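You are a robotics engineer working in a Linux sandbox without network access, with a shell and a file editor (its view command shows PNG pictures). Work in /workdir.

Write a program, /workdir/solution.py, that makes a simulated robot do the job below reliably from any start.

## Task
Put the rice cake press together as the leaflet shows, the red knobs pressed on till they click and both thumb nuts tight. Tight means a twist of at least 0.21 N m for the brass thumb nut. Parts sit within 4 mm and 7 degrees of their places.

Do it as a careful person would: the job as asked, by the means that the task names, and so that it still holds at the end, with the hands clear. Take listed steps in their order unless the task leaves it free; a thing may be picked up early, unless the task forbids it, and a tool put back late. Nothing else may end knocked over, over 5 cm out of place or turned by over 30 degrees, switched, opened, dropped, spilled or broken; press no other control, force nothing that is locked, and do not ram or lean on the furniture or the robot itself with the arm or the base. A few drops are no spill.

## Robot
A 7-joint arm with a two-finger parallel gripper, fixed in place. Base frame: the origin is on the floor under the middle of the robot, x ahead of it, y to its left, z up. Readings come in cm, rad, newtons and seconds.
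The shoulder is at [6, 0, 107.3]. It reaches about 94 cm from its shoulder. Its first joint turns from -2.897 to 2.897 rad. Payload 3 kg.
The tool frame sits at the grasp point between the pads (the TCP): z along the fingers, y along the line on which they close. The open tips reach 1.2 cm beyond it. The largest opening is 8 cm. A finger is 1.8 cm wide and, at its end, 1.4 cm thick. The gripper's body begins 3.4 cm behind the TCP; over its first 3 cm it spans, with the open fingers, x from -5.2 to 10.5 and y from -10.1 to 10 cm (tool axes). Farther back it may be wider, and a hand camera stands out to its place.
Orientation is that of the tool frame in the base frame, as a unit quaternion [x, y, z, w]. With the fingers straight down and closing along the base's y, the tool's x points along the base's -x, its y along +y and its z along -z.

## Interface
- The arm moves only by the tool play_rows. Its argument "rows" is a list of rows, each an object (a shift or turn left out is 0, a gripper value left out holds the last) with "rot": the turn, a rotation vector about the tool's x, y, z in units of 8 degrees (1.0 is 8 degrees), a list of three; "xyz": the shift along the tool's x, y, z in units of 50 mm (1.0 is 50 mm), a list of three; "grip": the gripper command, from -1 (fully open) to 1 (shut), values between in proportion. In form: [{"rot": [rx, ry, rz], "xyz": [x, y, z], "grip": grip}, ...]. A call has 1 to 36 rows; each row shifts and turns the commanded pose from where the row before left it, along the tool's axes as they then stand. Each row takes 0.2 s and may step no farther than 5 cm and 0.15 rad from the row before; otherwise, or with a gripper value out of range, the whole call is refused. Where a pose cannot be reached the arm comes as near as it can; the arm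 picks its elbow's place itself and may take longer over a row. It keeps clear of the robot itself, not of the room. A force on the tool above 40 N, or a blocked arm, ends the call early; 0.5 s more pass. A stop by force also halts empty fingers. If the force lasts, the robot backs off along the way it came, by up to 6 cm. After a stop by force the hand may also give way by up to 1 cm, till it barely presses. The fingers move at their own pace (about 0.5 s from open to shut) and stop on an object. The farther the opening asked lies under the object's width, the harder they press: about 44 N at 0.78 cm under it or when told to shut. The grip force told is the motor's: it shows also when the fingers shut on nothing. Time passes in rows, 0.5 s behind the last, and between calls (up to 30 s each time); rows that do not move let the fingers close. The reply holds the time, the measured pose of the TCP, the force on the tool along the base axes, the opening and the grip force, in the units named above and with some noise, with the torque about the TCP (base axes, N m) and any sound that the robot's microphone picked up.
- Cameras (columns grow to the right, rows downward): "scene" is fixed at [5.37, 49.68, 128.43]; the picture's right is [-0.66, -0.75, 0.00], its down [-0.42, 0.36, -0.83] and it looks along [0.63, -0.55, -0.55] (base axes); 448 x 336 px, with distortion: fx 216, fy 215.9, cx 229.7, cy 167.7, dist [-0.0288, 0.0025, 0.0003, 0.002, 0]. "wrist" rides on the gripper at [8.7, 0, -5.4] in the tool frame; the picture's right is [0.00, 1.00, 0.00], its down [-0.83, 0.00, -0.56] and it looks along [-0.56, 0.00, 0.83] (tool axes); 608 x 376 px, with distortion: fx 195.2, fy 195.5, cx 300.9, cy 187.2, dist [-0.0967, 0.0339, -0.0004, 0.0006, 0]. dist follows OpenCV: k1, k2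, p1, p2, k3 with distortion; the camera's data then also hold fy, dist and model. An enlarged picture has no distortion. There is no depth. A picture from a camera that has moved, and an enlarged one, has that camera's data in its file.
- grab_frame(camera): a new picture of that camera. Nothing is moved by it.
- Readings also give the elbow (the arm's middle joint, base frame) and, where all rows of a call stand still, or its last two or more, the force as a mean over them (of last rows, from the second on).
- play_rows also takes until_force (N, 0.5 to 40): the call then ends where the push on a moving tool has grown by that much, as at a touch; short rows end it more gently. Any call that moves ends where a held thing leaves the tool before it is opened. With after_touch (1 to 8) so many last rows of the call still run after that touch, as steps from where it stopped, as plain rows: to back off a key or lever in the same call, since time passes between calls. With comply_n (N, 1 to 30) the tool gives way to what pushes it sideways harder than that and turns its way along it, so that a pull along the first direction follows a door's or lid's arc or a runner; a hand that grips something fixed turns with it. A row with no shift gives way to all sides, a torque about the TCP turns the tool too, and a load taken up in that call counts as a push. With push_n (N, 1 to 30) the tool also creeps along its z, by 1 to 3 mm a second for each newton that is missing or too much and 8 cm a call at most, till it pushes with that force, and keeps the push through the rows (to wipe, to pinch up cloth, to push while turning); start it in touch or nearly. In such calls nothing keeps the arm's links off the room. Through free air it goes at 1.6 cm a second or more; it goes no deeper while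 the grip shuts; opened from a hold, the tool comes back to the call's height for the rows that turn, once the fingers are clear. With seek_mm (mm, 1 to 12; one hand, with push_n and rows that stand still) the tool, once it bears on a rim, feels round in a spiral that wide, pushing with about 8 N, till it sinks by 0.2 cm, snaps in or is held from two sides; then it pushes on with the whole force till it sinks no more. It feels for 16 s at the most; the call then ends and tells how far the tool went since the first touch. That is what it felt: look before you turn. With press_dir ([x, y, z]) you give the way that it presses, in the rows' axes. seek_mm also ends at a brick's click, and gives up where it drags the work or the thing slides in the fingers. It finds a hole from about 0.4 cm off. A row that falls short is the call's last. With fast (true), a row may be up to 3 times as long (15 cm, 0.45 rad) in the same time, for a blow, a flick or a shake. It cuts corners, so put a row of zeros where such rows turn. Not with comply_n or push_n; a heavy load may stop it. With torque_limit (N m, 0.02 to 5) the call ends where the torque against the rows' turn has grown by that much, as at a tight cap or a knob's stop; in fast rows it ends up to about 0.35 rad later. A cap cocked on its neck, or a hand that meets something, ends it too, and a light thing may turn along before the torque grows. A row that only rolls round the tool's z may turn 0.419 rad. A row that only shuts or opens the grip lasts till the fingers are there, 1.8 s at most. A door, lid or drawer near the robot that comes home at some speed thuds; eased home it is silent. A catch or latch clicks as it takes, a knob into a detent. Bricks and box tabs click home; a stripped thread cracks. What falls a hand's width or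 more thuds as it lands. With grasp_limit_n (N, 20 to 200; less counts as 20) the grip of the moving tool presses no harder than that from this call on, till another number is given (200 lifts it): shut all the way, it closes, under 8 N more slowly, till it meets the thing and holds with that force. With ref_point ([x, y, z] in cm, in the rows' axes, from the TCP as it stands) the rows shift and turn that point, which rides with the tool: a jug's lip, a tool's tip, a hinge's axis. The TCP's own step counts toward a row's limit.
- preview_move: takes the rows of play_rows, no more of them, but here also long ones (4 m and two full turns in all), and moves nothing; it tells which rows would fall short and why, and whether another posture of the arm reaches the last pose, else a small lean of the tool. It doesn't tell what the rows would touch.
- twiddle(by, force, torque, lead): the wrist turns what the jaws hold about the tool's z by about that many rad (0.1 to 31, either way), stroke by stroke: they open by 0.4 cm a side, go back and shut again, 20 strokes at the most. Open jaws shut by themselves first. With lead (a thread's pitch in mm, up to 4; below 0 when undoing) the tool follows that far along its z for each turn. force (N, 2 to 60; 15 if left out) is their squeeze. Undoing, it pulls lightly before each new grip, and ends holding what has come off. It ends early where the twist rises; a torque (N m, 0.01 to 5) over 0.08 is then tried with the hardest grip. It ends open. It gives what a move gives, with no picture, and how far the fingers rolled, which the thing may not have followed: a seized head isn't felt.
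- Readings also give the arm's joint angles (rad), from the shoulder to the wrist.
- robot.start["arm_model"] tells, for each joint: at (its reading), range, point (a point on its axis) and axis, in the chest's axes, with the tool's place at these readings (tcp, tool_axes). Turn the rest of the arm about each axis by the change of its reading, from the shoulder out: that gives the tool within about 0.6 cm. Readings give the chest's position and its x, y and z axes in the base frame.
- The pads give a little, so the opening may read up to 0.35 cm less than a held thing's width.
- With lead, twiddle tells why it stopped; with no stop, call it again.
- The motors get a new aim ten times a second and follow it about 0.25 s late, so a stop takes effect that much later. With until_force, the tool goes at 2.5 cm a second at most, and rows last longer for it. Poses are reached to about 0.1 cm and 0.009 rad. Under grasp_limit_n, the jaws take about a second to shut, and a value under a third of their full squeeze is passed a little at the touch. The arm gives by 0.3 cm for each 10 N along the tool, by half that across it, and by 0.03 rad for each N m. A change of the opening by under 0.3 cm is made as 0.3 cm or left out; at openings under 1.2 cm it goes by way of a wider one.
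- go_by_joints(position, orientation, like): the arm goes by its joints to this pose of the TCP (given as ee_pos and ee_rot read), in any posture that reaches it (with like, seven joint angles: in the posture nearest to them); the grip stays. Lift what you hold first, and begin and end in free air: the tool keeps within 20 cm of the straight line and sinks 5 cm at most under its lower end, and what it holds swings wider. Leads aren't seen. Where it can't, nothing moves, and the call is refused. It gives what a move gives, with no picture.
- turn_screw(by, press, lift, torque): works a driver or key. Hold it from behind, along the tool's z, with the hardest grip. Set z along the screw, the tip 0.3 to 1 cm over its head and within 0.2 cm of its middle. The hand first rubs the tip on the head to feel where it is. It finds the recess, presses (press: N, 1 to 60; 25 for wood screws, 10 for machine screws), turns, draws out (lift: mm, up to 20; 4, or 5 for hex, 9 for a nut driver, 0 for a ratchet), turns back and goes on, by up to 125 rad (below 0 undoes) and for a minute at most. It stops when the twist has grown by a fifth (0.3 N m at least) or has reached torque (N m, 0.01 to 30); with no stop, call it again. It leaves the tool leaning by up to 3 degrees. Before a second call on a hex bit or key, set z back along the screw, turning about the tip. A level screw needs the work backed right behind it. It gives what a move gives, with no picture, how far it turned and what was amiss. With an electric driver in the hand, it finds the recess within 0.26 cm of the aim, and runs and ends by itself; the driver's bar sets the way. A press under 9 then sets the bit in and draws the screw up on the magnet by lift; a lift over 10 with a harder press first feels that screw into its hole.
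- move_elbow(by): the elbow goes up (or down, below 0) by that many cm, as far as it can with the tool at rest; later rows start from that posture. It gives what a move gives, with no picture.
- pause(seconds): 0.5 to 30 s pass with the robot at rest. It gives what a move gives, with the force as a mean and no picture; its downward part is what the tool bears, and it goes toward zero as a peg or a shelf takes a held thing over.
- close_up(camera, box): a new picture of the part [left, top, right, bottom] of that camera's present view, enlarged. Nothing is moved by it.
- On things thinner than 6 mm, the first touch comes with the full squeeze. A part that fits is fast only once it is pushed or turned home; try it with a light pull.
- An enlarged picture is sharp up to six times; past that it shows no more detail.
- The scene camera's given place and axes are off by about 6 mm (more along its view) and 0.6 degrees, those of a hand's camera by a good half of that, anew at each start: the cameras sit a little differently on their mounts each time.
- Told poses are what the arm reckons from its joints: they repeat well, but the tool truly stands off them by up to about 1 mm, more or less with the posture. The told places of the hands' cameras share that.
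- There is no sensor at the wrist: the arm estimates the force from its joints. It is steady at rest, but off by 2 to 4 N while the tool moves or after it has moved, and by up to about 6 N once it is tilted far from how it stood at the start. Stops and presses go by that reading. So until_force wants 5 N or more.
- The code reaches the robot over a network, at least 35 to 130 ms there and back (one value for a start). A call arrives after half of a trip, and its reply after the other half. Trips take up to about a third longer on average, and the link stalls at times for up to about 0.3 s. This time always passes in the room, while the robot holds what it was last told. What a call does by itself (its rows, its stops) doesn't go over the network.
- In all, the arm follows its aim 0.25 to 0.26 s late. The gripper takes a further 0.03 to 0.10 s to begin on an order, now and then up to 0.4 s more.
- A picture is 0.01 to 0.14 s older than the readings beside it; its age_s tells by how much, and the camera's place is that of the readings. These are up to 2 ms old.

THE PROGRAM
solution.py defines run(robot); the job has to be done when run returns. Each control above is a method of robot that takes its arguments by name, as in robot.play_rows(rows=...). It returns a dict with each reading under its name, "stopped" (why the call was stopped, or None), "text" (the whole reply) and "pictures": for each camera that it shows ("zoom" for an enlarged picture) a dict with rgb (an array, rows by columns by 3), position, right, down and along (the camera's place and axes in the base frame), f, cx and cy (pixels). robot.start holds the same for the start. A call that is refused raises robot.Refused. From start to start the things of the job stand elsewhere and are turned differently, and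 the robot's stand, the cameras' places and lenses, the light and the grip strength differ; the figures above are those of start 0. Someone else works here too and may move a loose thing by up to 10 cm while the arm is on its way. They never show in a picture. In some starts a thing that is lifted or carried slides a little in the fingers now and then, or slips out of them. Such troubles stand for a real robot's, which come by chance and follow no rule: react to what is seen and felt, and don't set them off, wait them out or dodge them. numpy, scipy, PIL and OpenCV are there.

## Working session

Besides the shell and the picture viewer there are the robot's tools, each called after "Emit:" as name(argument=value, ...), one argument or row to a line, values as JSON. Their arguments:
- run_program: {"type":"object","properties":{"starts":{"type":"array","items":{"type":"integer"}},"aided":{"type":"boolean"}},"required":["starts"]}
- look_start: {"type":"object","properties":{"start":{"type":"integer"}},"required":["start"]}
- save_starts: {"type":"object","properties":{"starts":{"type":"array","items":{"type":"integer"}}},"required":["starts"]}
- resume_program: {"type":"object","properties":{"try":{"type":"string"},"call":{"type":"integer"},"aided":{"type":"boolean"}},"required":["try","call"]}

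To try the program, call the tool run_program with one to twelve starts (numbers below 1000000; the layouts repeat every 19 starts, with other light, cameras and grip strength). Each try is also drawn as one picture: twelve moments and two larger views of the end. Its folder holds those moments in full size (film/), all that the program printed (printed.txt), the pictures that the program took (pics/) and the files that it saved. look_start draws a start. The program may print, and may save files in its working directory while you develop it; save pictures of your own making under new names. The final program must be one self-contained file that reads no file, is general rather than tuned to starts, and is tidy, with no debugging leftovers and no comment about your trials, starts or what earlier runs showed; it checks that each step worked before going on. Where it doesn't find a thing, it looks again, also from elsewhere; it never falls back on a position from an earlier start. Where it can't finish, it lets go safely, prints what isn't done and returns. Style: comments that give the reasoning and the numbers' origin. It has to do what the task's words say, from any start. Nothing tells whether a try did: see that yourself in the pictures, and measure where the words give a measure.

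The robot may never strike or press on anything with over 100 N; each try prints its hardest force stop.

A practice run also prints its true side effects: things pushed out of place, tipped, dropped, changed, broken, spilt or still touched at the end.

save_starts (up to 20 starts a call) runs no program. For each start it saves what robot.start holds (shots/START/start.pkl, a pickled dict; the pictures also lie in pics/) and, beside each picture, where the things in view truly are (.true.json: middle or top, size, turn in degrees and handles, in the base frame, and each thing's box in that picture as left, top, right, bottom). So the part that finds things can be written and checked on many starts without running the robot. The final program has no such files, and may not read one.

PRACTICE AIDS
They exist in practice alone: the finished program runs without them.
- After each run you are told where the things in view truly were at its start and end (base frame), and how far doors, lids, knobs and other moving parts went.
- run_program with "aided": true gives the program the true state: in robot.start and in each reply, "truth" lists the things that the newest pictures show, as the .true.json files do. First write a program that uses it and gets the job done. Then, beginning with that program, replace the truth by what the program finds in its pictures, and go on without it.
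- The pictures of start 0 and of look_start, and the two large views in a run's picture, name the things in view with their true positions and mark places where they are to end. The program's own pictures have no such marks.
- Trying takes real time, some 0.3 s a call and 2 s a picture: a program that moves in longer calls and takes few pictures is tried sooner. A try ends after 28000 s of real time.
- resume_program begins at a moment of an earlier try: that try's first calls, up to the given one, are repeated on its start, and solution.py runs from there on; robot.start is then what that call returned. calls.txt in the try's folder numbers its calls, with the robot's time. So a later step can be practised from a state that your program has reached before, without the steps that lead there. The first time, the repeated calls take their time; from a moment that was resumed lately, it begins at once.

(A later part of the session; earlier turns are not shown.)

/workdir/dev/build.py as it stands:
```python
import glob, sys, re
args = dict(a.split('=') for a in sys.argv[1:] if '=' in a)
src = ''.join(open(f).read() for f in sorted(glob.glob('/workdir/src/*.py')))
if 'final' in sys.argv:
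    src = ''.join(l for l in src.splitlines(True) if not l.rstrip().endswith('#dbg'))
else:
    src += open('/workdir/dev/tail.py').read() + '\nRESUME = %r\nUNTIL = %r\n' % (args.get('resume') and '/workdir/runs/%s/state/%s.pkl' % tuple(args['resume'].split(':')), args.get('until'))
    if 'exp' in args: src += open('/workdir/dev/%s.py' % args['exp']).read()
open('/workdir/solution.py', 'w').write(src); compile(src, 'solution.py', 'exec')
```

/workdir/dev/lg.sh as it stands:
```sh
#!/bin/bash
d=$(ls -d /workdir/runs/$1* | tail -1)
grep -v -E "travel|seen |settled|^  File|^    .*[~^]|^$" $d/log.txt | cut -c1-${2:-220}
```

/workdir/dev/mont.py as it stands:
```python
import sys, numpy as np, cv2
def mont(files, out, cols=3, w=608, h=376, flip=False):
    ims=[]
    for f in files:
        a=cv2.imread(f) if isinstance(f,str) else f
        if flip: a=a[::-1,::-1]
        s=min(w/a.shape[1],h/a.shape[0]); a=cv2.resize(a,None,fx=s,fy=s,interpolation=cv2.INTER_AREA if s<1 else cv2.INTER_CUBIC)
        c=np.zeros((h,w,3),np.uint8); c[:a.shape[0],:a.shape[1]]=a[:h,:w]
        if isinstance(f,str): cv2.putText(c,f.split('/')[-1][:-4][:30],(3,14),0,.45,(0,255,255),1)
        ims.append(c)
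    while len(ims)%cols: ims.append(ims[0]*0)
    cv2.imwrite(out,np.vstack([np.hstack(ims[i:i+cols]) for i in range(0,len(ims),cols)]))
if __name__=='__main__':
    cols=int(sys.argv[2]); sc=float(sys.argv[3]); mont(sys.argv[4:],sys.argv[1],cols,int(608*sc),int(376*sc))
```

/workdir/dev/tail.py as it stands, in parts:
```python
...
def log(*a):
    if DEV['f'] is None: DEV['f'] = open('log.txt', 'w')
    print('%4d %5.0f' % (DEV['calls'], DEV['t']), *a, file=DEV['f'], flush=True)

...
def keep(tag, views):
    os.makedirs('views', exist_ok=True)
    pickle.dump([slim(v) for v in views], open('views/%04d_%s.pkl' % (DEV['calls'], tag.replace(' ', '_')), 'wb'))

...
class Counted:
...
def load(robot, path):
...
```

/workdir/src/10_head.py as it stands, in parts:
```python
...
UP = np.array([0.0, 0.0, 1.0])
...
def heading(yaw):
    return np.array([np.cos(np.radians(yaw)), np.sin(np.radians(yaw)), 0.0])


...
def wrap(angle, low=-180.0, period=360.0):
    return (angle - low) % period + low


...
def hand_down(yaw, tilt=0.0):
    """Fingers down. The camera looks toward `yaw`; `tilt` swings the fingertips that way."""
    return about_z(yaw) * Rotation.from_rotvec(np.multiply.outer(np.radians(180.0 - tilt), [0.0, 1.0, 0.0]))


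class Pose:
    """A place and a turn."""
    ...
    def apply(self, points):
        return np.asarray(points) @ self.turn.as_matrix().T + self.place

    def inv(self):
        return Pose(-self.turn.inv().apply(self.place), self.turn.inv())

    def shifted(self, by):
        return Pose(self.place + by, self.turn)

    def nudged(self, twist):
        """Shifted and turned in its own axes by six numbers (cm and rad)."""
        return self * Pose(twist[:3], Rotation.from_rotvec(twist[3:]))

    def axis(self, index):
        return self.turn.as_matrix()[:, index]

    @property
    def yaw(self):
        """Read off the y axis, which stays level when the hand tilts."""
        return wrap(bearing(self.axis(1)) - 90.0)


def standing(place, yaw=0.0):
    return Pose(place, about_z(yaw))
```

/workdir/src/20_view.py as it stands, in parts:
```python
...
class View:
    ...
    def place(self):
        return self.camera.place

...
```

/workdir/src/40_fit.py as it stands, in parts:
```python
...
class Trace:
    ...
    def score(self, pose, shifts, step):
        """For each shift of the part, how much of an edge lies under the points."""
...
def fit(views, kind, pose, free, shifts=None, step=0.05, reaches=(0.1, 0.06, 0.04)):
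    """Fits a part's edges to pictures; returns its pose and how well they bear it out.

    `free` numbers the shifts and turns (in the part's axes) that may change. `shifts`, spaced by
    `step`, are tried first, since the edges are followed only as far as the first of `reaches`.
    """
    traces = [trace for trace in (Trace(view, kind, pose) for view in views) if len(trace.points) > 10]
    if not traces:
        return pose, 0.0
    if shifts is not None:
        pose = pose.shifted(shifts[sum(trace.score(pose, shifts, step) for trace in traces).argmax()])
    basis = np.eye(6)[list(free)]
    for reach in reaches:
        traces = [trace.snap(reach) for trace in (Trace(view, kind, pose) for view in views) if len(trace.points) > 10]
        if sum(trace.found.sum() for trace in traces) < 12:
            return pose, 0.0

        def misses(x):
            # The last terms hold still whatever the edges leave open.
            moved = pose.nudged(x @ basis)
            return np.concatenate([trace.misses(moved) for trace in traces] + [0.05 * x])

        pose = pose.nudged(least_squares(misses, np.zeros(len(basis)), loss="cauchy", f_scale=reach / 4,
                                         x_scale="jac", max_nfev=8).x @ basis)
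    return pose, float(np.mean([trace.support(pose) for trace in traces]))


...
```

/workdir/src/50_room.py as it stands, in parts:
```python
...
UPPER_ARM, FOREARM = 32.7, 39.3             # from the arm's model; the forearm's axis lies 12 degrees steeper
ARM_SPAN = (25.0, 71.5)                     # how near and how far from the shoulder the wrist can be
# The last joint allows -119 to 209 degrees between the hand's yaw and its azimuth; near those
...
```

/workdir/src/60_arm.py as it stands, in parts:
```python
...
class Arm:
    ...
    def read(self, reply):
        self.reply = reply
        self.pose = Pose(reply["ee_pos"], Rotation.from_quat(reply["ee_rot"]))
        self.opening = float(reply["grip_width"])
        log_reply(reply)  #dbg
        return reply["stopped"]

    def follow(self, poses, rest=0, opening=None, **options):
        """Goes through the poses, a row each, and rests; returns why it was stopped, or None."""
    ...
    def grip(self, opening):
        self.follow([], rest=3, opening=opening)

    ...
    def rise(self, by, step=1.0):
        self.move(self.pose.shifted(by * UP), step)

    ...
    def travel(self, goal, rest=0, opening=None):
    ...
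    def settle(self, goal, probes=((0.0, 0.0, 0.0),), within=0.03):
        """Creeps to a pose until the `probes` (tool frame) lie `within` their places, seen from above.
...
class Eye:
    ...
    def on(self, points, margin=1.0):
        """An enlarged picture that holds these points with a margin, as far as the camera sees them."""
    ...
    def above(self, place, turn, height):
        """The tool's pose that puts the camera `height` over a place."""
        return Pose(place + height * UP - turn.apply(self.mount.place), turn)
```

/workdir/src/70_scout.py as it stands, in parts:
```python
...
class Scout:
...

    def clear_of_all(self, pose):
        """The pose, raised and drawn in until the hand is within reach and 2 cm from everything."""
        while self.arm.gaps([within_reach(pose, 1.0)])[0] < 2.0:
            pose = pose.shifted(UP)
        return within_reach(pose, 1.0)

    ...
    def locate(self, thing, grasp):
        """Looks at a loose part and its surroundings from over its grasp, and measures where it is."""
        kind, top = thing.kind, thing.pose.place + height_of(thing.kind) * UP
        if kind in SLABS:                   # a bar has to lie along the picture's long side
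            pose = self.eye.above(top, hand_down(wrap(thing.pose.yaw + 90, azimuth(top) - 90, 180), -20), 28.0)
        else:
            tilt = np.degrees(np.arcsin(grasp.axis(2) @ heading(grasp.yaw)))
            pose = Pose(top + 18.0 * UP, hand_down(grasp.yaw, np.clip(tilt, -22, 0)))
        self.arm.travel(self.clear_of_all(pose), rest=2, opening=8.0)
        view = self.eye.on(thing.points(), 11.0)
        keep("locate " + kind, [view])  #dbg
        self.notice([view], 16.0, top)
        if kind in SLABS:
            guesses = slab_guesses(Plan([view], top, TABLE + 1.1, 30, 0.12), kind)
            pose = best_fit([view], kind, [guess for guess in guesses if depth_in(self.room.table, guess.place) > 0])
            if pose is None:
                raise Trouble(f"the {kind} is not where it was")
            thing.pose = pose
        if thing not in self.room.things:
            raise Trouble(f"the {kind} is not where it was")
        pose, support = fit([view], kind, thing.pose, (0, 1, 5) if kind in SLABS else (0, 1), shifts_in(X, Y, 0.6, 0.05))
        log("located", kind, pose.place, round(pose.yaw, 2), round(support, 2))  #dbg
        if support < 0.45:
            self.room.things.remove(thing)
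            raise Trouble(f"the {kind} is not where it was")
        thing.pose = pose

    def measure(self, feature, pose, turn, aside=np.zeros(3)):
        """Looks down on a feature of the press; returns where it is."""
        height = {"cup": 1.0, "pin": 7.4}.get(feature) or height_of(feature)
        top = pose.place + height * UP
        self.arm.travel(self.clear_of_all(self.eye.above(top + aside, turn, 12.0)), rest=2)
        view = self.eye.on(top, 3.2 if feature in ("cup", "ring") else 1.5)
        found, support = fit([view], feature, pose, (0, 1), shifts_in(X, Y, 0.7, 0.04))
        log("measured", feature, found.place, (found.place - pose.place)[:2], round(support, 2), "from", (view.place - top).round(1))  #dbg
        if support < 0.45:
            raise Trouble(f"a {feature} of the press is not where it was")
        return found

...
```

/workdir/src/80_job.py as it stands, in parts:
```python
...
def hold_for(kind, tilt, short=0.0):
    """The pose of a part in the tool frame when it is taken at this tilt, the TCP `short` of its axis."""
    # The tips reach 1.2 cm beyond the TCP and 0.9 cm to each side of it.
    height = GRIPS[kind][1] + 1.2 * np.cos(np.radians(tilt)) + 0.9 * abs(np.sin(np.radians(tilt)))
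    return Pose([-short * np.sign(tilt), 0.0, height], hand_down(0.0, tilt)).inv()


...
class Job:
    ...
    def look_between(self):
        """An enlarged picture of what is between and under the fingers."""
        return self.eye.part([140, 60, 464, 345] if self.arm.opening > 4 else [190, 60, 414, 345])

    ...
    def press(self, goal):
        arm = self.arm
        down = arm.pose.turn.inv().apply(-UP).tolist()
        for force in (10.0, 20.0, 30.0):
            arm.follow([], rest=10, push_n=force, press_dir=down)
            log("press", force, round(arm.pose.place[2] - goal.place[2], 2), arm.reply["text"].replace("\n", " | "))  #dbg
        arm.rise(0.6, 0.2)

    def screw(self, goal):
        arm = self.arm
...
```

View /workdir/v/a.png

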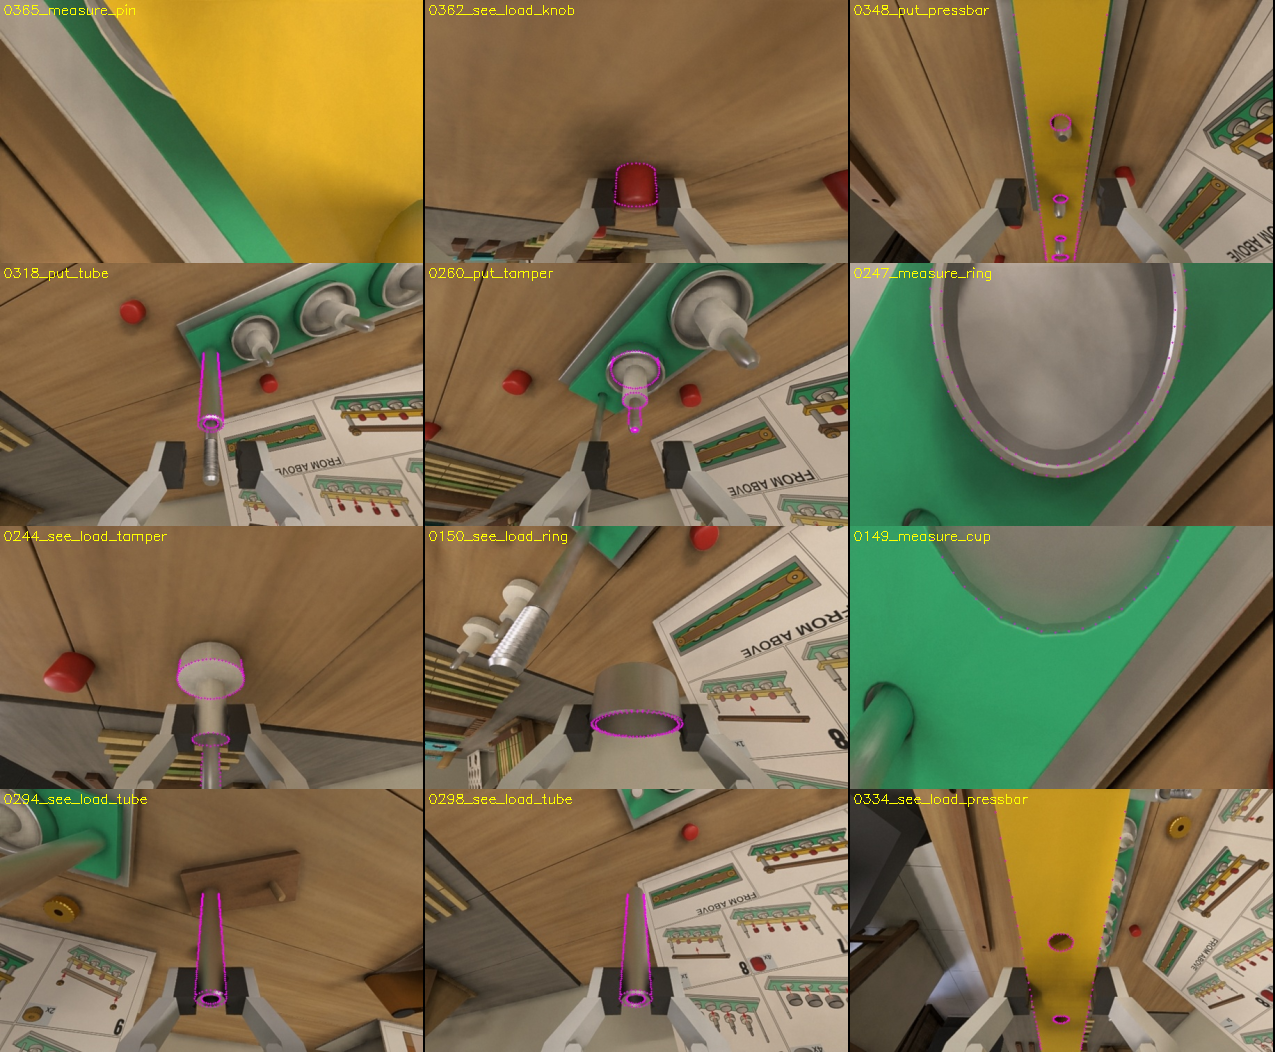

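```bash
cd /workdir && python3 - <<'E'
p='src/70_scout.py'; s=open(p).read()
s=s.replace('''        self.arm.travel(self.clear_of_all(self.eye.above(top + aside, turn, 12.0)), rest=2)
        view = self.eye.on(top, 3.2''','''        # The picture ends 10 degrees behind the fingers' direction, so a hand that leans forward stands back.
        hand = Pose(top, turn)
        sight = UP - np.tan(np.radians(max(hand.tilt + 3.0, 0.0))) * heading(hand.yaw)
        self.arm.travel(self.clear_of_all(self.eye.above(top + aside + 12.0 * sight, turn, 0.0), sight), rest=2)
        view = self.eye.on(top, 3.2''')
s=s.replace('''    def clear_of_all(self, pose):''','''    def clear_of_all(self, pose, away=UP):''').replace("            pose = pose.shifted(UP)\n","            pose = pose.shifted(away)\n")
s=s.replace('''            tilt = np.degrees(np.arcsin(grasp.axis(2) @ heading(grasp.yaw)))
            pose = Pose(top + 18.0 * UP, hand_down(grasp.yaw, np.clip(tilt, -22, 0)))''','''            pose = Pose(top + 18.0 * UP, hand_down(grasp.yaw, np.clip(grasp.tilt, -22, 0)))''')
open(p,'w').write(s)
p='src/10_head.py'; s=open(p).read()
s=s.replace('''- 90.0)


def standing''','''- 90.0)

    @property
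    def tilt(self):
        return float(np.degrees(np.arcsin(self.axis(2) @ heading(self.yaw))))


def standing''')
open(p,'w').write(s)
E
python3 dev/build.py resume=021_start13:knob0 until=knob2
```

```text
(no output)
```

Emit:
resume_program(
  try="021_start13",
  call=348,
)

```text
start 13: the program ran to its end; ended at 610 s after 54 calls; force stops 0; side effects: none; picture: runs/022_start13/film.png
truly, at the start (base frame, cm): press base middle [45.3, 38.5, 81.1], turned -42.0 degrees; green mould plate middle [38.7, 29.7, 73.5], turned -48.0 degrees; yellow press bar middle [33.4, 24.9, 73.6], turned -45.0 degrees; wooden top bar middle [28.8, 20.9, 73.6], turned -49.0 degrees; steel mould ring middle [12.3, 37.7, 74.2], turned -161.0 degrees; white tamper middle [52.3, 12.7, 76.7], turned 137.0 degrees; steel mould ring middle [3.1, 46.6, 74.2], turned -162.0 degrees; white tamper middle [64.9, 18.2, 76.7], turned 81.0 degrees; steel mould ring middle [10.1, 54.5, 74.2], turned 140.0 degrees; white tamper middle [59.0, 3.9, 76.7], turned -40.0 degrees; steel mould ring middle [18.4, 49.2, 74.2], turned -15.0 degrees; white tamper middle [70.6, 9.2, 76.7], turned 52.0 degrees; guide tube middle [22.3, 58.6, 79.4], turned -13.0 degrees; guide tube middle [28.1, 57.2, 79.4], turned -13.0 degrees; red knob middle [54.3, 6.8, 73.9], turned -149.0 degrees; red knob middle [56.1, 19.0, 73.9], turned 107.0 degrees
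truly, at the end (base frame, cm): press base middle [45.3, 38.5, 81.1], turned -42.0 degrees; green mould plate middle [45.3, 38.5, 74.8], turned -42.0 degrees; yellow press bar middle [45.3, 38.5, 79.9], turned -43.0 degrees; wooden top bar middle [28.8, 20.9, 73.6], turned -49.0 degrees; steel mould ring middle [37.8, 45.3, 75.5], turned -48.0 degrees; white tamper middle [37.9, 45.3, 78.0], turned 167.0 degrees; steel mould ring middle [42.8, 40.9, 75.5], turned 121.0 degrees; white tamper middle [47.7, 36.2, 78.0], turned 111.0 degrees; steel mould ring middle [52.8, 31.6, 75.5], turned -29.0 degrees; white tamper middle [42.8, 41.0, 78.0], turned -4.0 degrees; steel mould ring middle [47.8, 36.2, 75.5], turned -3.0 degrees; guide tube middle [34.1, 48.8, 80.5], turned -26.0 degrees; guide tube middle [56.6, 28.4, 80.5], turned -55.0 degrees; red knob middle [37.9, 45.3, 81.5], turned -47.0 degrees; red knob middle [42.8, 41.0, 81.5], turned 124.0 degrees; red knob middle [65.9, 1.2, 73.9], turned -10.0 degrees
```

```bash
cd /workdir && dev/lg.sh 022 700 | sed -E 's/joint angles.*turn about the tool.s z of: \[[^]]*\]//; s/chest position.*//'
```

```text
 348   528 ===== knob0
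 350   532 located knob [54.25  6.74 73.  ] 0.0 1.0
 350   532 plan knob (-14, 15, 38.0) True
 352   535 last look [0.01 0.02 0.  ] 0.79
 356   540 gripped knob 2.11 33.4
 357   540 hold knob [-0.01  0.    0.05] [ 0.   -1.85  0.  ] 0.77
 360   547 measured pin [37.76 45.3  74.3 ] [-0.   -0.05] 0.83 from [ 0.2 -4.3 13. ]
 361   547 hold knob [-0.02  0.01  0.12] [ 0.   -6.87  0.  ] 0.87
 361   547 aim knob 41 15 0.51
 366   555 thread knob 1.2 left 0.04 moved [-0.03  0.03] [1.3, -0.1, 3.1] [-0.05, 0.36, 0.17]
 367   558 press 10.0 0.12 t: 557.8 | ee_pos: [37.82, 45.33, 82.26] | ee_rot: [0.736, -0.664, -0.1, -0.089] | force: [0.1, -0.4, 9.5] | mean force: [0.61, -0.29, 6.78] | moment: [-0.11, 0.44, 0.22] | grip_width: 2.11 | finger_force: 33.8 |  | 
 368   560    !  [37.81, 45.35, 82.17] [-0.5, -0.3, 20.4] 2.11 {'heard': 'snap'}
 368   560 press 20.0 0.03 t: 560.3 | ee_pos: [37.81, 45.35, 82.17] | ee_rot: [0.736, -0.664, -0.099, -0.091] | force: [-0.5, -0.3, 20.4] | mean force: [-0.66, -0.18, 19.12] | moment: [-0.33, 0.43, 0.18] | grip_width: 2.11 | finger_force: 34.1 |  | 
 369   563 press 30.0 -0.01 t: 562.9 | ee_pos: [37.85, 45.41, 82.13] | ee_rot: [0.736, -0.663, -0.1, -0.094] | force: [-1.0, -0.9, 30.1] | mean force: [-1.09, -1.27, 29.14] | moment: [-0.19, 0.51, 0.21] | grip_width: 2.11 | finger_force: 33.6 |  | 
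 374   568 after knob [ 0.12 -0.13 -0.01] 0.75
 374   568 ===== knob1
 376   573 located knob [56.07 18.98 73.  ] 0.0 1.0
 376   573 plan knob (99, -8, 46.0) True
 378   575 last look [-0.03 -0.04  0.  ] 0.88
 381   580 gripped knob 2.08 33.9
 382   580 hold knob [-0.08  0.03  0.21] [ 0.   -5.97 -0.  ] 0.73
 385   586 measured pin [42.72 40.83 74.3 ] [-0.08  0.05] 1.0 from [ 0.1 -0.1 13. ]
 386   586 hold knob [ 0.02 -0.   -0.01] [ 0.   -0.25  0.  ] 0.81
 386   586 aim knob 90 -8 0.89
 394   596 thread knob 1.2 left 0.0 moved [ 0.04 -0.02] [1.9, -1.0, 0.7] [0.23, 0.43, -0.13]
 395   599 press 10.0 0.1 t: 599.1 | ee_pos: [42.72, 40.91, 82.27] | ee_rot: [0.931, -0.359, 0.065, 0.023] | force: [-1.1, -1.6, 10.4] | mean force: [-0.66, -1.47, 8.26] | moment: [0.3, 0.19, -0.18] | grip_width: 2.08 | finger_force: 34.2 |  | 
 396   602    !  [42.77, 40.97, 82.16] [-1.2, -3.0, 19.0] 2.08 {'heard': 'snap'}
 396   602 press 20.0 -0.01 t: 601.7 | ee_pos: [42.77, 40.97, 82.16] | ee_rot: [0.931, -0.359, 0.065, 0.024] | force: [-1.2, -3.0, 19.0] | mean force: [-1.99, -2.56, 18.52] | moment: [-0.03, 0.37, -0.19] | grip_width: 2.08 | finger_force: 34.1 |  | 
 397   604 press 30.0 -0.03 t: 604.3 | ee_pos: [42.85, 41.05, 82.14] | ee_rot: [0.931, -0.359, 0.065, 0.021] | force: [-2.2, -4.8, 29.6] | mean force: [-2.23, -4.68, 29.09] | moment: [-0.01, 0.43, -0.2] | grip_width: 2.08 | finger_force: 34.1 |  | 
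 402   610 after knob [ 0.01 -0.14  0.1 ] 0.87
 402   610 ===== knob2
 402   610 real 156 cpu 4
```

```bash
cd /workdir && python3 - <<'E'
p='src/80_job.py'; s=open(p).read()
s=s.replace('''        for force in (10.0, 20.0, 30.0):
            arm.follow([], rest=10, push_n=force, press_dir=down)
            log("press", force, round(arm.pose.place[2] - goal.place[2], 2), arm.reply["text"].replace("\\n", " | "))  #dbg
        arm.rise(0.6, 0.2)
''','''        for force in (10.0, 15.0, 20.0, 25.0, 30.0):
            arm.follow([], rest=8, push_n=force, press_dir=down)
            log("press", force, round(arm.pose.place[2] - goal.place[2], 2), arm.reply["force"])  #dbg
            if arm.reply.get("heard"):
                break
        arm.follow([], rest=5, push_n=2.0, press_dir=down)
        log("eased", round(arm.pose.place[2] - goal.place[2], 2), arm.reply["force"])  #dbg
''')
open(p,'w').write(s)
E
python3 dev/build.py resume=022_start13:knob2 until=nut1
```

```text
(no output)
```

Emit:
resume_program(
  try="022_start13",
  call=402,
)

```text
start 13: the program ran to its end; ended at 654 s after 31 calls; force stops 0; side effects: none; picture: runs/023_start13/film.png
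truly, at the start (base frame, cm): press base middle [45.3, 38.5, 81.1], turned -42.0 degrees; green mould plate middle [38.7, 29.7, 73.5], turned -48.0 degrees; yellow press bar middle [33.4, 24.9, 73.6], turned -45.0 degrees; wooden top bar middle [28.8, 20.9, 73.6], turned -49.0 degrees; steel mould ring middle [12.3, 37.7, 74.2], turned -161.0 degrees; white tamper middle [52.3, 12.7, 76.7], turned 137.0 degrees; steel mould ring middle [3.1, 46.6, 74.2], turned -162.0 degrees; white tamper middle [64.9, 18.2, 76.7], turned 81.0 degrees; steel mould ring middle [10.1, 54.5, 74.2], turned 140.0 degrees; white tamper middle [59.0, 3.9, 76.7], turned -40.0 degrees; steel mould ring middle [18.4, 49.2, 74.2], turned -15.0 degrees; white tamper middle [70.6, 9.2, 76.7], turned 52.0 degrees; guide tube middle [22.3, 58.6, 79.4], turned -13.0 degrees; guide tube middle [28.1, 57.2, 79.4], turned -13.0 degrees; red knob middle [54.3, 6.8, 73.9], turned -149.0 degrees; red knob middle [56.1, 19.0, 73.9], turned 107.0 degrees
truly, at the end (base frame, cm): press base middle [45.3, 38.5, 81.1], turned -42.0 degrees; green mould plate middle [45.3, 38.5, 74.8], turned -42.0 degrees; yellow press bar middle [45.3, 38.5, 79.9], turned -43.0 degrees; wooden top bar middle [28.8, 20.9, 73.6], turned -49.0 degrees; steel mould ring middle [37.8, 45.3, 75.5], turned -48.0 degrees; white tamper middle [37.9, 45.3, 78.0], turned 167.0 degrees; steel mould ring middle [42.8, 40.9, 75.5], turned 121.0 degrees; white tamper middle [47.7, 36.1, 78.0], turned 111.0 degrees; steel mould ring middle [52.8, 31.6, 75.5], turned -29.0 degrees; white tamper middle [42.8, 41.0, 78.0], turned -4.0 degrees; steel mould ring middle [47.8, 36.2, 75.5], turned -3.0 degrees; white tamper middle [52.8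, 31.6, 78.0], turned 83.0 degrees; guide tube middle [34.1, 48.8, 80.5], turned -26.0 degrees; guide tube middle [56.5, 28.3, 80.6], turned -55.0 degrees; red knob middle [37.9, 45.3, 81.5], turned -47.0 degrees; red knob middle [42.8, 41.0, 81.5], turned 124.0 degrees
FAILED Trouble('the hand cannot get at any knob')
```

```bash
cd /workdir && dev/lg.sh 023 900 | sed -E 's/joint angles.*turn about the tool.s z of: \[[^]]*\]//; s/chest position.*//'
```

```text
 402   610 ===== knob2
 404   615 located knob [65.87  1.23 73.  ] 0.0 1.0
 404   615 plan knob (89, 8, 52.5) True
 406   618 last look [-0.01  0.01  0.  ] 0.83
 415   628 gripped knob 2.08 34.0
 416   628 hold knob [-0.14  0.02  0.17] [ 0.   -4.99  0.  ] 0.85
 419   635 measured pin [47.72 36.14 74.3 ] [-0.13 -0.08] 0.83 from [ 0.7 -2.3 12. ]
 420   635 hold knob [ 0.02 -0.01  0.04] [ 0.   -3.12  0.  ] 0.83
 420   635 aim knob 67 8 0.61
 425   642 thread knob 1.2 left -0.03 moved [0.05 0.  ] [1.5, -0.6, 2.2] [-0.01, 0.34, -0.06]
 426   645 press 10.0 0.14 [-0.1, -0.1, 9.3]
 427   647 press 15.0 0.13 [-0.2, -1.1, 15.0]
 428   649    !  [47.88, 36.27, 82.09] [-2.4, -1.8, 20.6] 2.08 {'heard': 'snap'}
 428   649 press 20.0 -0.01 [-2.4, -1.8, 20.6]
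 429   651 eased 0.04 [2.5, 0.1, 1.4]
 433   654 after knob [0.06 0.   0.  ] 0.79
 433   654 ===== knob3
 433   654 Traceback (most recent call last):
    job.step(k, x)
    self.take(kind, self.seat(kind, x))
    raise Trouble(f"the hand cannot get at any {kind}")
<run_path>.Trouble: the hand cannot get at any knob
 433   654 real 84 cpu 3
```

```bash
cd /workdir && cp runs/023_start13/state/knob3.pkl runs/023_start13/state/topbar0.pkl && python3 dev/build.py resume=023_start13:topbar0 until=nut1
```

```text
(no output)
```

Emit:
resume_program(
  try="023_start13",
  call=433,
)

```text
start 13: the program ran to its end; ended at 663 s after 4 calls; force stops 0; side effects: none; picture: runs/024_start13/film.png
truly, at the start (base frame, cm): press base middle [45.3, 38.5, 81.1], turned -42.0 degrees; green mould plate middle [38.7, 29.7, 73.5], turned -48.0 degrees; yellow press bar middle [33.4, 24.9, 73.6], turned -45.0 degrees; wooden top bar middle [28.8, 20.9, 73.6], turned -49.0 degrees; steel mould ring middle [12.3, 37.7, 74.2], turned -161.0 degrees; white tamper middle [52.3, 12.7, 76.7], turned 137.0 degrees; steel mould ring middle [3.1, 46.6, 74.2], turned -162.0 degrees; white tamper middle [64.9, 18.2, 76.7], turned 81.0 degrees; steel mould ring middle [10.1, 54.5, 74.2], turned 140.0 degrees; white tamper middle [59.0, 3.9, 76.7], turned -40.0 degrees; steel mould ring middle [18.4, 49.2, 74.2], turned -15.0 degrees; white tamper middle [70.6, 9.2, 76.7], turned 52.0 degrees; guide tube middle [22.3, 58.6, 79.4], turned -13.0 degrees; guide tube middle [28.1, 57.2, 79.4], turned -13.0 degrees; red knob middle [54.3, 6.8, 73.9], turned -149.0 degrees; red knob middle [56.1, 19.0, 73.9], turned 107.0 degrees
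truly, at the end (base frame, cm): press base middle [45.3, 38.5, 81.1], turned -42.0 degrees; green mould plate middle [45.3, 38.5, 74.8], turned -42.0 degrees; yellow press bar middle [45.3, 38.5, 79.9], turned -43.0 degrees; wooden top bar middle [28.8, 20.9, 73.6], turned -49.0 degrees; steel mould ring middle [37.8, 45.3, 75.5], turned -48.0 degrees; white tamper middle [37.9, 45.3, 78.0], turned 167.0 degrees; steel mould ring middle [42.8, 40.9, 75.5], turned 121.0 degrees; white tamper middle [47.7, 36.1, 78.0], turned 111.0 degrees; steel mould ring middle [52.8, 31.6, 75.5], turned -29.0 degrees; white tamper middle [42.8, 41.0, 78.0], turned -4.0 degrees; steel mould ring middle [47.8, 36.2, 75.5], turned -3.0 degrees; white tamper middle [52.8, 31.6, 78.0], turned 83.0 degrees; guide tube middle [34.1, 48.8, 80.5], turned -26.0 degrees; guide tube middle [56.5, 28.3, 80.6], turned -55.0 degrees; red knob middle [37.9, 45.3, 81.5], turned -47.0 degrees; red knob middle [42.8, 41.0, 81.5], turned 124.0 degrees
FAILED Trouble('the top bar has moved')
```

```bash
cd /workdir && dev/lg.sh 024 900 | sed -E 's/joint angles.*turn about the tool.s z of: \[[^]]*\]//; s/chest position.*//'
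```

```text
 433   654 ===== topbar0
 435   658 slab top bar [0.97]
 435   658 located top bar [28.85 20.83 73.  ] 131.15 0.97
 435   658 plan top bar (89, 0, 25.2) True
 437   663 last look [0.35 0.04 0.  ] 0.65
 437   663 Traceback (most recent call last):
    job.step(k, x)
    self.take(kind, self.seat(kind, x))
    self.pick(thing, grasp)
    raise Trouble(f"the {kind} has moved")
<run_path>.Trouble: the top bar has moved
 437   663 real 11 cpu 1
```

```bash
cd /workdir && r=runs/024_start13/fits; python3 dev/mont.py v/a.png 2 1 $r/0435*.jpg $r/0437*.jpg
```

```text
(no output)
```

View /workdir/v/a.png

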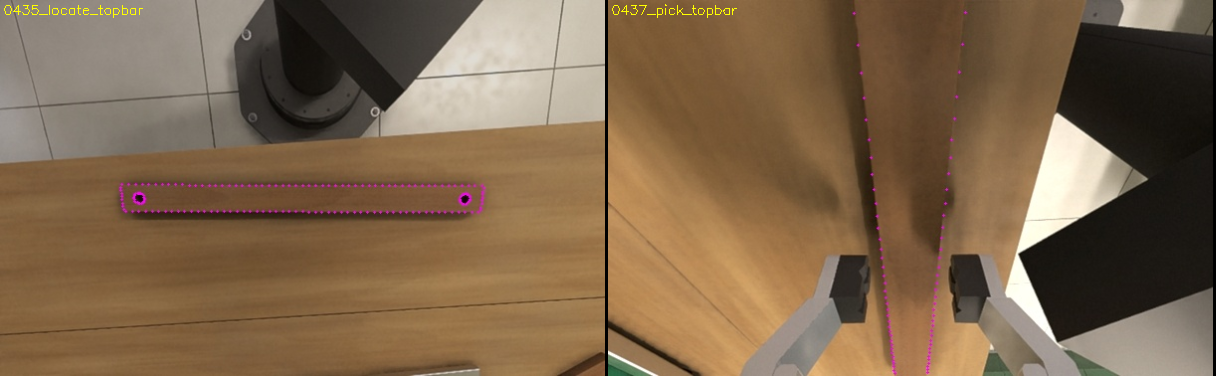

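```bash
cd /workdir && python3 - <<'E'
p='src/40_fit.py'; s=open(p).read()
s=s.replace('''        pose = pose.shifted(shifts[sum(trace.score(pose, shifts, step) for trace in traces).argmax()])
''','''        score = sum(trace.score(pose, shifts, step) for trace in traces)
        # Along a plain edge any shift scores alike; the smallest is taken.
        pose = pose.shifted(shifts[(score * (1 - 0.1 * np.linalg.norm(shifts, axis=1))).argmax()])
''')
open(p,'w').write(s)
p='src/50_room.py'; s=open(p).read()
s=s.replace("ARM_SPAN = (25.0, 71.5)","ARM_SPAN = (22.5, 71.5)")
open(p,'w').write(s)
E
python3 dev/build.py resume=023_start13:topbar0 until=nut1
```

```text
(no output)
```

Emit:
resume_program(
  try="023_start13",
  call=433,
)

```text
start 13: the program ran to its end; ended at 911 s after 61 calls; force stops 0; side effects: none; picture: runs/025_start13/film.png
truly, at the start (base frame, cm): press base middle [45.3, 38.5, 81.1], turned -42.0 degrees; green mould plate middle [38.7, 29.7, 73.5], turned -48.0 degrees; yellow press bar middle [33.4, 24.9, 73.6], turned -45.0 degrees; wooden top bar middle [28.8, 20.9, 73.6], turned -49.0 degrees; steel mould ring middle [12.3, 37.7, 74.2], turned -161.0 degrees; white tamper middle [52.3, 12.7, 76.7], turned 137.0 degrees; steel mould ring middle [3.1, 46.6, 74.2], turned -162.0 degrees; white tamper middle [64.9, 18.2, 76.7], turned 81.0 degrees; steel mould ring middle [10.1, 54.5, 74.2], turned 140.0 degrees; white tamper middle [59.0, 3.9, 76.7], turned -40.0 degrees; steel mould ring middle [18.4, 49.2, 74.2], turned -15.0 degrees; white tamper middle [70.6, 9.2, 76.7], turned 52.0 degrees; guide tube middle [22.3, 58.6, 79.4], turned -13.0 degrees; guide tube middle [28.1, 57.2, 79.4], turned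 -13.0 degrees; red knob middle [54.3, 6.8, 73.9], turned -149.0 degrees; red knob middle [56.1, 19.0, 73.9], turned 107.0 degrees
truly, at the end (base frame, cm): press base middle [45.3, 38.5, 81.1], turned -42.0 degrees; green mould plate middle [45.3, 38.6, 74.8], turned -42.0 degrees; yellow press bar middle [45.3, 38.5, 79.9], turned -43.0 degrees; wooden top bar middle [45.3, 38.5, 86.4], turned -42.0 degrees; steel mould ring middle [37.8, 45.3, 75.5], turned -48.0 degrees; white tamper middle [37.9, 45.4, 78.0], turned 167.0 degrees; steel mould ring middle [42.8, 40.9, 75.5], turned 121.0 degrees; white tamper middle [47.7, 36.2, 78.0], turned 111.0 degrees; steel mould ring middle [52.8, 31.6, 75.5], turned -29.0 degrees; white tamper middle [42.8, 41.0, 78.0], turned -4.0 degrees; steel mould ring middle [47.8, 36.2, 75.5], turned -3.0 degrees; white tamper middle [52.8, 31.6, 78.0], turned 83.0 degrees; guide tube middle [34.1, 48.8, 80.5], turned -26.0 degrees; guide tube middle [56.6, 28.4, 80.5], turned -55.0 degrees; red knob middle [37.9, 45.4, 81.5], turned -47.0 degrees; red knob middle [42.8, 41.0, 81.5], turned 124.0 degrees
```

```bash
cd /workdir && dev/lg.sh 025 900 | sed -E 's/joint angles.*turn about the tool.s z of: \[[^]]*\]//; s/chest position.*//'
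```

```text
 433   654 ===== topbar0
 435   658 slab top bar [0.96]
 435   658 located top bar [28.83 20.81 73.  ] 131.12 0.96
 435   658 plan top bar (89, 0, 25.2) True
 437   663 last look [0.   0.02 0.  ] 0.63
 440   667 gripped top bar 2.34 34.2
 441   667 hold top bar [ 0.12  0.02 -0.1 ] [0.   0.54 0.  ] 0.97
 444   671 measured post [34.03 48.66 73.  ] [-0.02 -0.04] 0.94 from [-4.8 -6.3 11.8]
 446   674 measured post [56.58 28.24 73.  ] [-0.02 -0.06] 0.85 from [-4.8 -6.4 12.1]
 446   674 posts apart 30.419
 447   674 hold top bar [-0.2  -0.01  0.03] [ 0.   -0.55 -0.  ] 0.95
 447   674 aim top bar 93 0 1.5
 450   680 thread top bar 3.4 left -0.06 moved [-0.06  0.03] [1.5, 0.0, 0.5] [0.08, 0.53, 0.09]
 458   690 thread top bar 1.2 left 0.07 moved [0.03 0.03] [1.3, 1.9, 3.6] [0.27, 0.58, -0.08]
 461   693 home top bar 0.0 0.09 [2.0, 0.6, 4.8]
 465   697 after top bar [-0.01  0.01 -0.08] 0.85
 465   697 ===== nut0
 467   701 located nut [32.52 66.13 73.  ] 0.0 0.52
 467   701 plan nut (64, 0, 63.6) True
 469   704 last look [-0.1  0.   0. ] 0.66
 473   709 gripped nut 2.74 34.5
 474   709 hold nut [ 0.51  0.01 -0.29] [ 0.   -0.13  0.  ] 0.97
 477   713 measured post [34.08 48.67 73.  ] [0.04 0.02] 0.98 from [ 0.3 -0.6 11.9]
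 478   713 hold nut [ 0.02 -0.   -0.01] [-0.   -0.01 -0.  ] 0.97
 478   713 aim nut 66 0 1.5
 487   724 thread nut 2.2 left -0.03 moved [ 0.02 -0.04] [1.3, 0.1, 2.0] [0.12, 0.26, 0.11]
 488   788    !  [34.1, 48.7, 89.96] [0.8, 0.6, 0.7] 4.32 {'fingers rolled': 19.199, 'strokes': 7}
 488   788 twiddle 1.34 t: 788.0 | ee_pos: [34.1, 48.7, 89.96] | ee_rot: [0.606, 0.795, -0.005, -0.003] | force: [0.8, 0.6, 0.7] | mean force: [0.68, 0.53, 0.77] | moment: [0.09, 0.25, -0.02] | grip_width: 4.32 | finger_force: 0.0 | joint angles: [1.782, 0.393, -0.745, 2.152, 0.405, 0.747, 2.07] | elbow: [7.81, 18.5, 134.2] | 
 489   850    !  [34.06, 48.72, 89.79] [0.8, 0.1, 1.4] 4.22 {'fingers rolled': 15.708, 'strokes': 6}
 489   850 twiddle 1.17 t: 849.5 | ee_pos: [34.06, 48.72, 89.79] | ee_rot: [0.607, 0.794, -0.003, -0.008] | force: [0.8, 0.1, 1.4] | mean force: [0.86, 0.21, 1.42] | moment: [-0.07, 0.49, -0.17] | grip_width: 4.22 | finger_force: 0.0 | joint angles: [1.763, 0.389, -0.726, 2.157, 0.41, 0.733, 2.066] | elbow: [8.02, 18.39, 134.19] | 
 490   907    ! the twist at the wrist rose to the torque asked for [34.17, 48.83, 89.61] [0.9, 0.8, 1.7] 4.19 {'fingers rolled': 10.437, 'strokes': 6}
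 490   907 twiddle 0.99 t: 906.9 | ee_pos: [34.17, 48.83, 89.61] | ee_rot: [-0.385, 0.923, -0.001, -0.008] | force: [0.9, 0.8, 1.7] | mean force: [0.69, 0.81, 1.72] | moment: [0.03, 0.37, -0.11] | grip_width: 4.19 | finger_force: 0.0 | joint angles: [1.213, 0.305, -0.168, 2.159, 0.094, 0.698, 0.188] | elbow: [13.31, 15.71, 135.0] | 
 494   910 after nut [ 0.06  0.09 -0.07] 0.63
 494   910 ===== nut1
 494   910 real 700 cpu 3
```

```bash
cd /workdir && r=runs/025_start13/fits; python3 dev/mont.py v/a.png 2 1 $r/0467*.jpg $r/0474*.jpg $r/0494*.jpg $r/0465*.jpg; grep -A1 -E "^ 4(88|90).*twiddle" runs/025_start13/log.txt | cut -c300-900; cat runs/025_start13/printed.txt | tail -5; ls runs/025_start13/film
```

```text
elbow: [7.81, 18.5, 134.2] | chest position: [-0.01, -0.0, 107.31] | chest axes: [[1.0, 0.0, 0.0], [0.0, 1.0, 0.0], [0.0, 0.0, 1.0]] | fingers rolled: 19.199 | strokes: 7


] | elbow: [13.31, 15.71, 135.0] | chest position: [-0.01, -0.0, 107.31] | chest axes: [[1.0, 0.0, 0.0], [0.0, 1.0, 0.0], [0.0, 0.0, 1.0]] | fingers rolled: 10.437 | strokes: 6 | stopped: the twist at the wrist rose to the torque asked for

00_654s.png
01_654s.png
02_690s.png
03_690s.png
04_788s.png
05_788s.png
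06_850s.png
07_850s.png
08_907s.png
09_907s.png
10_911s.png
11_911s.png
```

View /workdir/v/a.png

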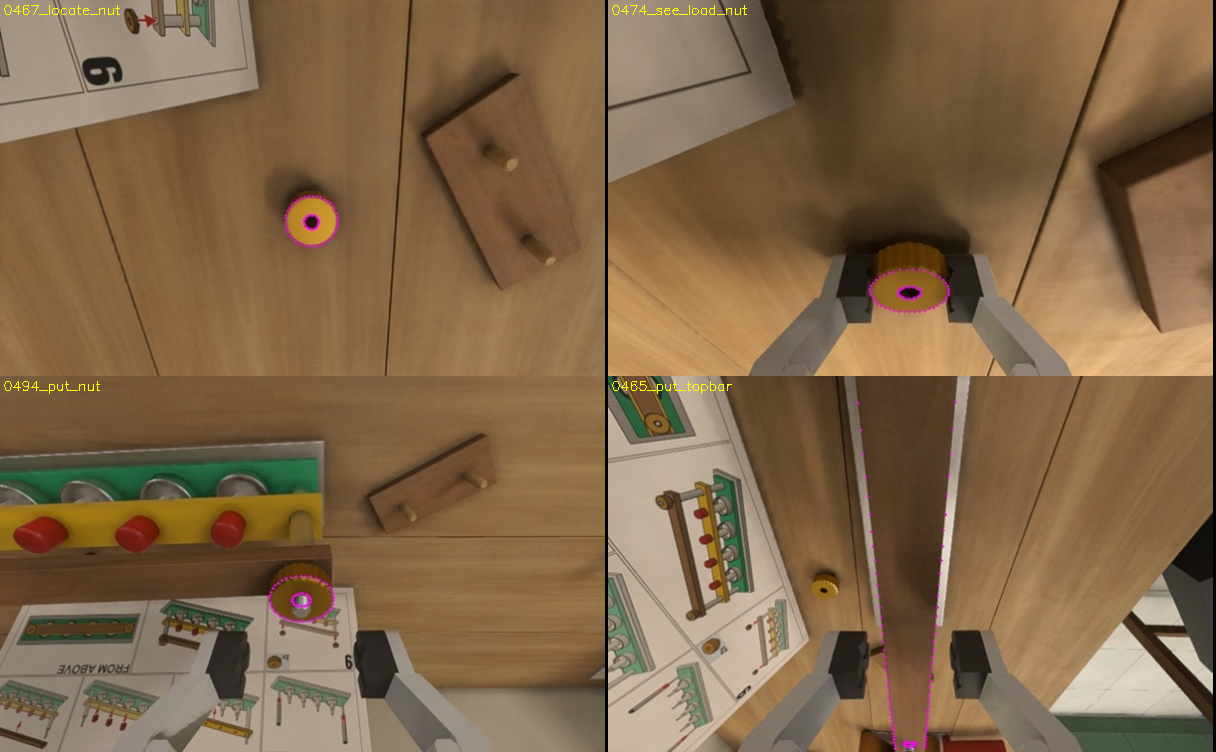

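```bash
cd /workdir && cat > dev/e1.py <<'E'
def png(name, v): cv2.imwrite(name+'.png', (v.image*np.array([160,120,76])).clip(0,255).astype(np.uint8)[...,::-1])
def run(robot):
    robot = Counted(robot)
    job = load(robot, '/workdir/runs/025_start13/state/nut1.pkl')
    arm, eye, base = job.arm, job.eye, job.scout.base.pose
    p = base.apply([15.2, 0, 15.2])
    arm.travel(job.scout.clear_of_all(eye.above(p - 14*base.axis(1), hand_down(base.yaw+90, 15), 5.0)), rest=2)
    v = eye.on(p, 1.5); png('post', v); keep('post', [v])
    seat = job.scout.measure('post', base*Pose([-15.2,0,0]), hand_down(base.yaw+90)).shifted(14*UP)
    tool = standing(seat.place, base.yaw+180) * hold_for('nut', 0).inv()
    arm.travel(tool.shifted(3*UP), opening=4.2); arm.settle(tool); arm.grip(0)
    print('grip', arm.opening, arm.reply['moment'])
    y0 = arm.pose.yaw; start = arm.pose
    for i in range(1, 16):
        arm.follow([start.nudged(np.array([0,0,0,0,0,0.04*i]))], rest=3)
        print(round(np.radians(wrap(y0-arm.pose.yaw)),3), arm.reply['moment'][2], arm.reply['force'], arm.reply.get('heard'), arm.reply['stopped'])
    png('n', job.look_between())
E
python3 dev/build.py exp=e1
```

```text
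(no output)
```

Emit:
resume_program(
  try="025_start13",
  call=494,
)

```text
start 13: the program ran to its end; ended at 950 s after 26 calls; force stops 0; side effects: pr nut0 is still touched; picture: runs/026_start13/film.png
truly, at the start (base frame, cm): press base middle [45.3, 38.5, 81.1], turned -42.0 degrees; green mould plate middle [38.7, 29.7, 73.5], turned -48.0 degrees; yellow press bar middle [33.4, 24.9, 73.6], turned -45.0 degrees; wooden top bar middle [28.8, 20.9, 73.6], turned -49.0 degrees; steel mould ring middle [12.3, 37.7, 74.2], turned -161.0 degrees; white tamper middle [52.3, 12.7, 76.7], turned 137.0 degrees; steel mould ring middle [3.1, 46.6, 74.2], turned -162.0 degrees; white tamper middle [64.9, 18.2, 76.7], turned 81.0 degrees; steel mould ring middle [10.1, 54.5, 74.2], turned 140.0 degrees; white tamper middle [59.0, 3.9, 76.7], turned -40.0 degrees; steel mould ring middle [18.4, 49.2, 74.2], turned -15.0 degrees; white tamper middle [70.6, 9.2, 76.7], turned 52.0 degrees; guide tube middle [22.3, 58.6, 79.4], turned -13.0 degrees; guide tube middle [28.1, 57.2, 79.4], turned -13.0 degrees; red knob middle [54.3, 6.8, 73.9], turned -149.0 degrees; red knob middle [56.1, 19.0, 73.9], turned 107.0 degrees
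truly, at the end (base frame, cm): press base middle [45.3, 38.5, 81.1], turned -42.0 degrees; green mould plate middle [45.3, 38.5, 74.8], turned -42.0 degrees; yellow press bar middle [45.3, 38.5, 79.9], turned -43.0 degrees; wooden top bar middle [45.3, 38.5, 86.4], turned -42.0 degrees; steel mould ring middle [37.8, 45.3, 75.5], turned -48.0 degrees; white tamper middle [37.9, 45.4, 78.0], turned 167.0 degrees; steel mould ring middle [42.8, 40.9, 75.5], turned 121.0 degrees; white tamper middle [47.7, 36.2, 78.0], turned 111.0 degrees; steel mould ring middle [52.8, 31.6, 75.5], turned -29.0 degrees; white tamper middle [42.8, 41.0, 78.0], turned -4.0 degrees; steel mould ring middle [47.8, 36.2, 75.5], turned -3.0 degrees; white tamper middle [52.8, 31.6, 78.0], turned 83.0 degrees; guide tube middle [34.0, 48.8, 80.5], turned -26.0 degrees; guide tube middle [56.5, 28.4, 80.5], turned -55.0 degrees; red knob middle [37.9, 45.4, 81.5], turned -47.0 degrees; red knob middle [42.8, 41.0, 81.5], turned 124.0 degrees
grip 2.74 [0.08, 0.22, -0.13]
0.03 0.04 [-0.7, -2.5, 4.9] None None
0.074 0.13 [2.6, 5.3, 1.5] None None
0.119 0.33 [0.3, 1.5, 1.7] None None
0.16 0.31 [1.2, 3.8, 1.2] None None
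0.197 0.43 [1.5, 3.4, 1.8] None None
0.238 0.34 [2.7, 6.1, 2.4] None None
0.281 0.31 [3.5, 5.3, 1.4] None None
0.321 0.34 [2.8, 4.7, 2.2] None None
0.365 0.58 [0.6, 3.7, 1.6] None None
0.4 0.56 [3.7, 5.2, 2.4] None None
0.438 0.4 [4.9, 4.0, 2.6] None None
0.482 0.44 [4.6, 3.6, 2.3] None None
0.516 0.39 [5.7, 4.3, 1.3] None None
0.564 0.23 [7.0, 4.8, 1.0] None None
0.603 0.23 [6.4, 4.7, 1.6] None None
```

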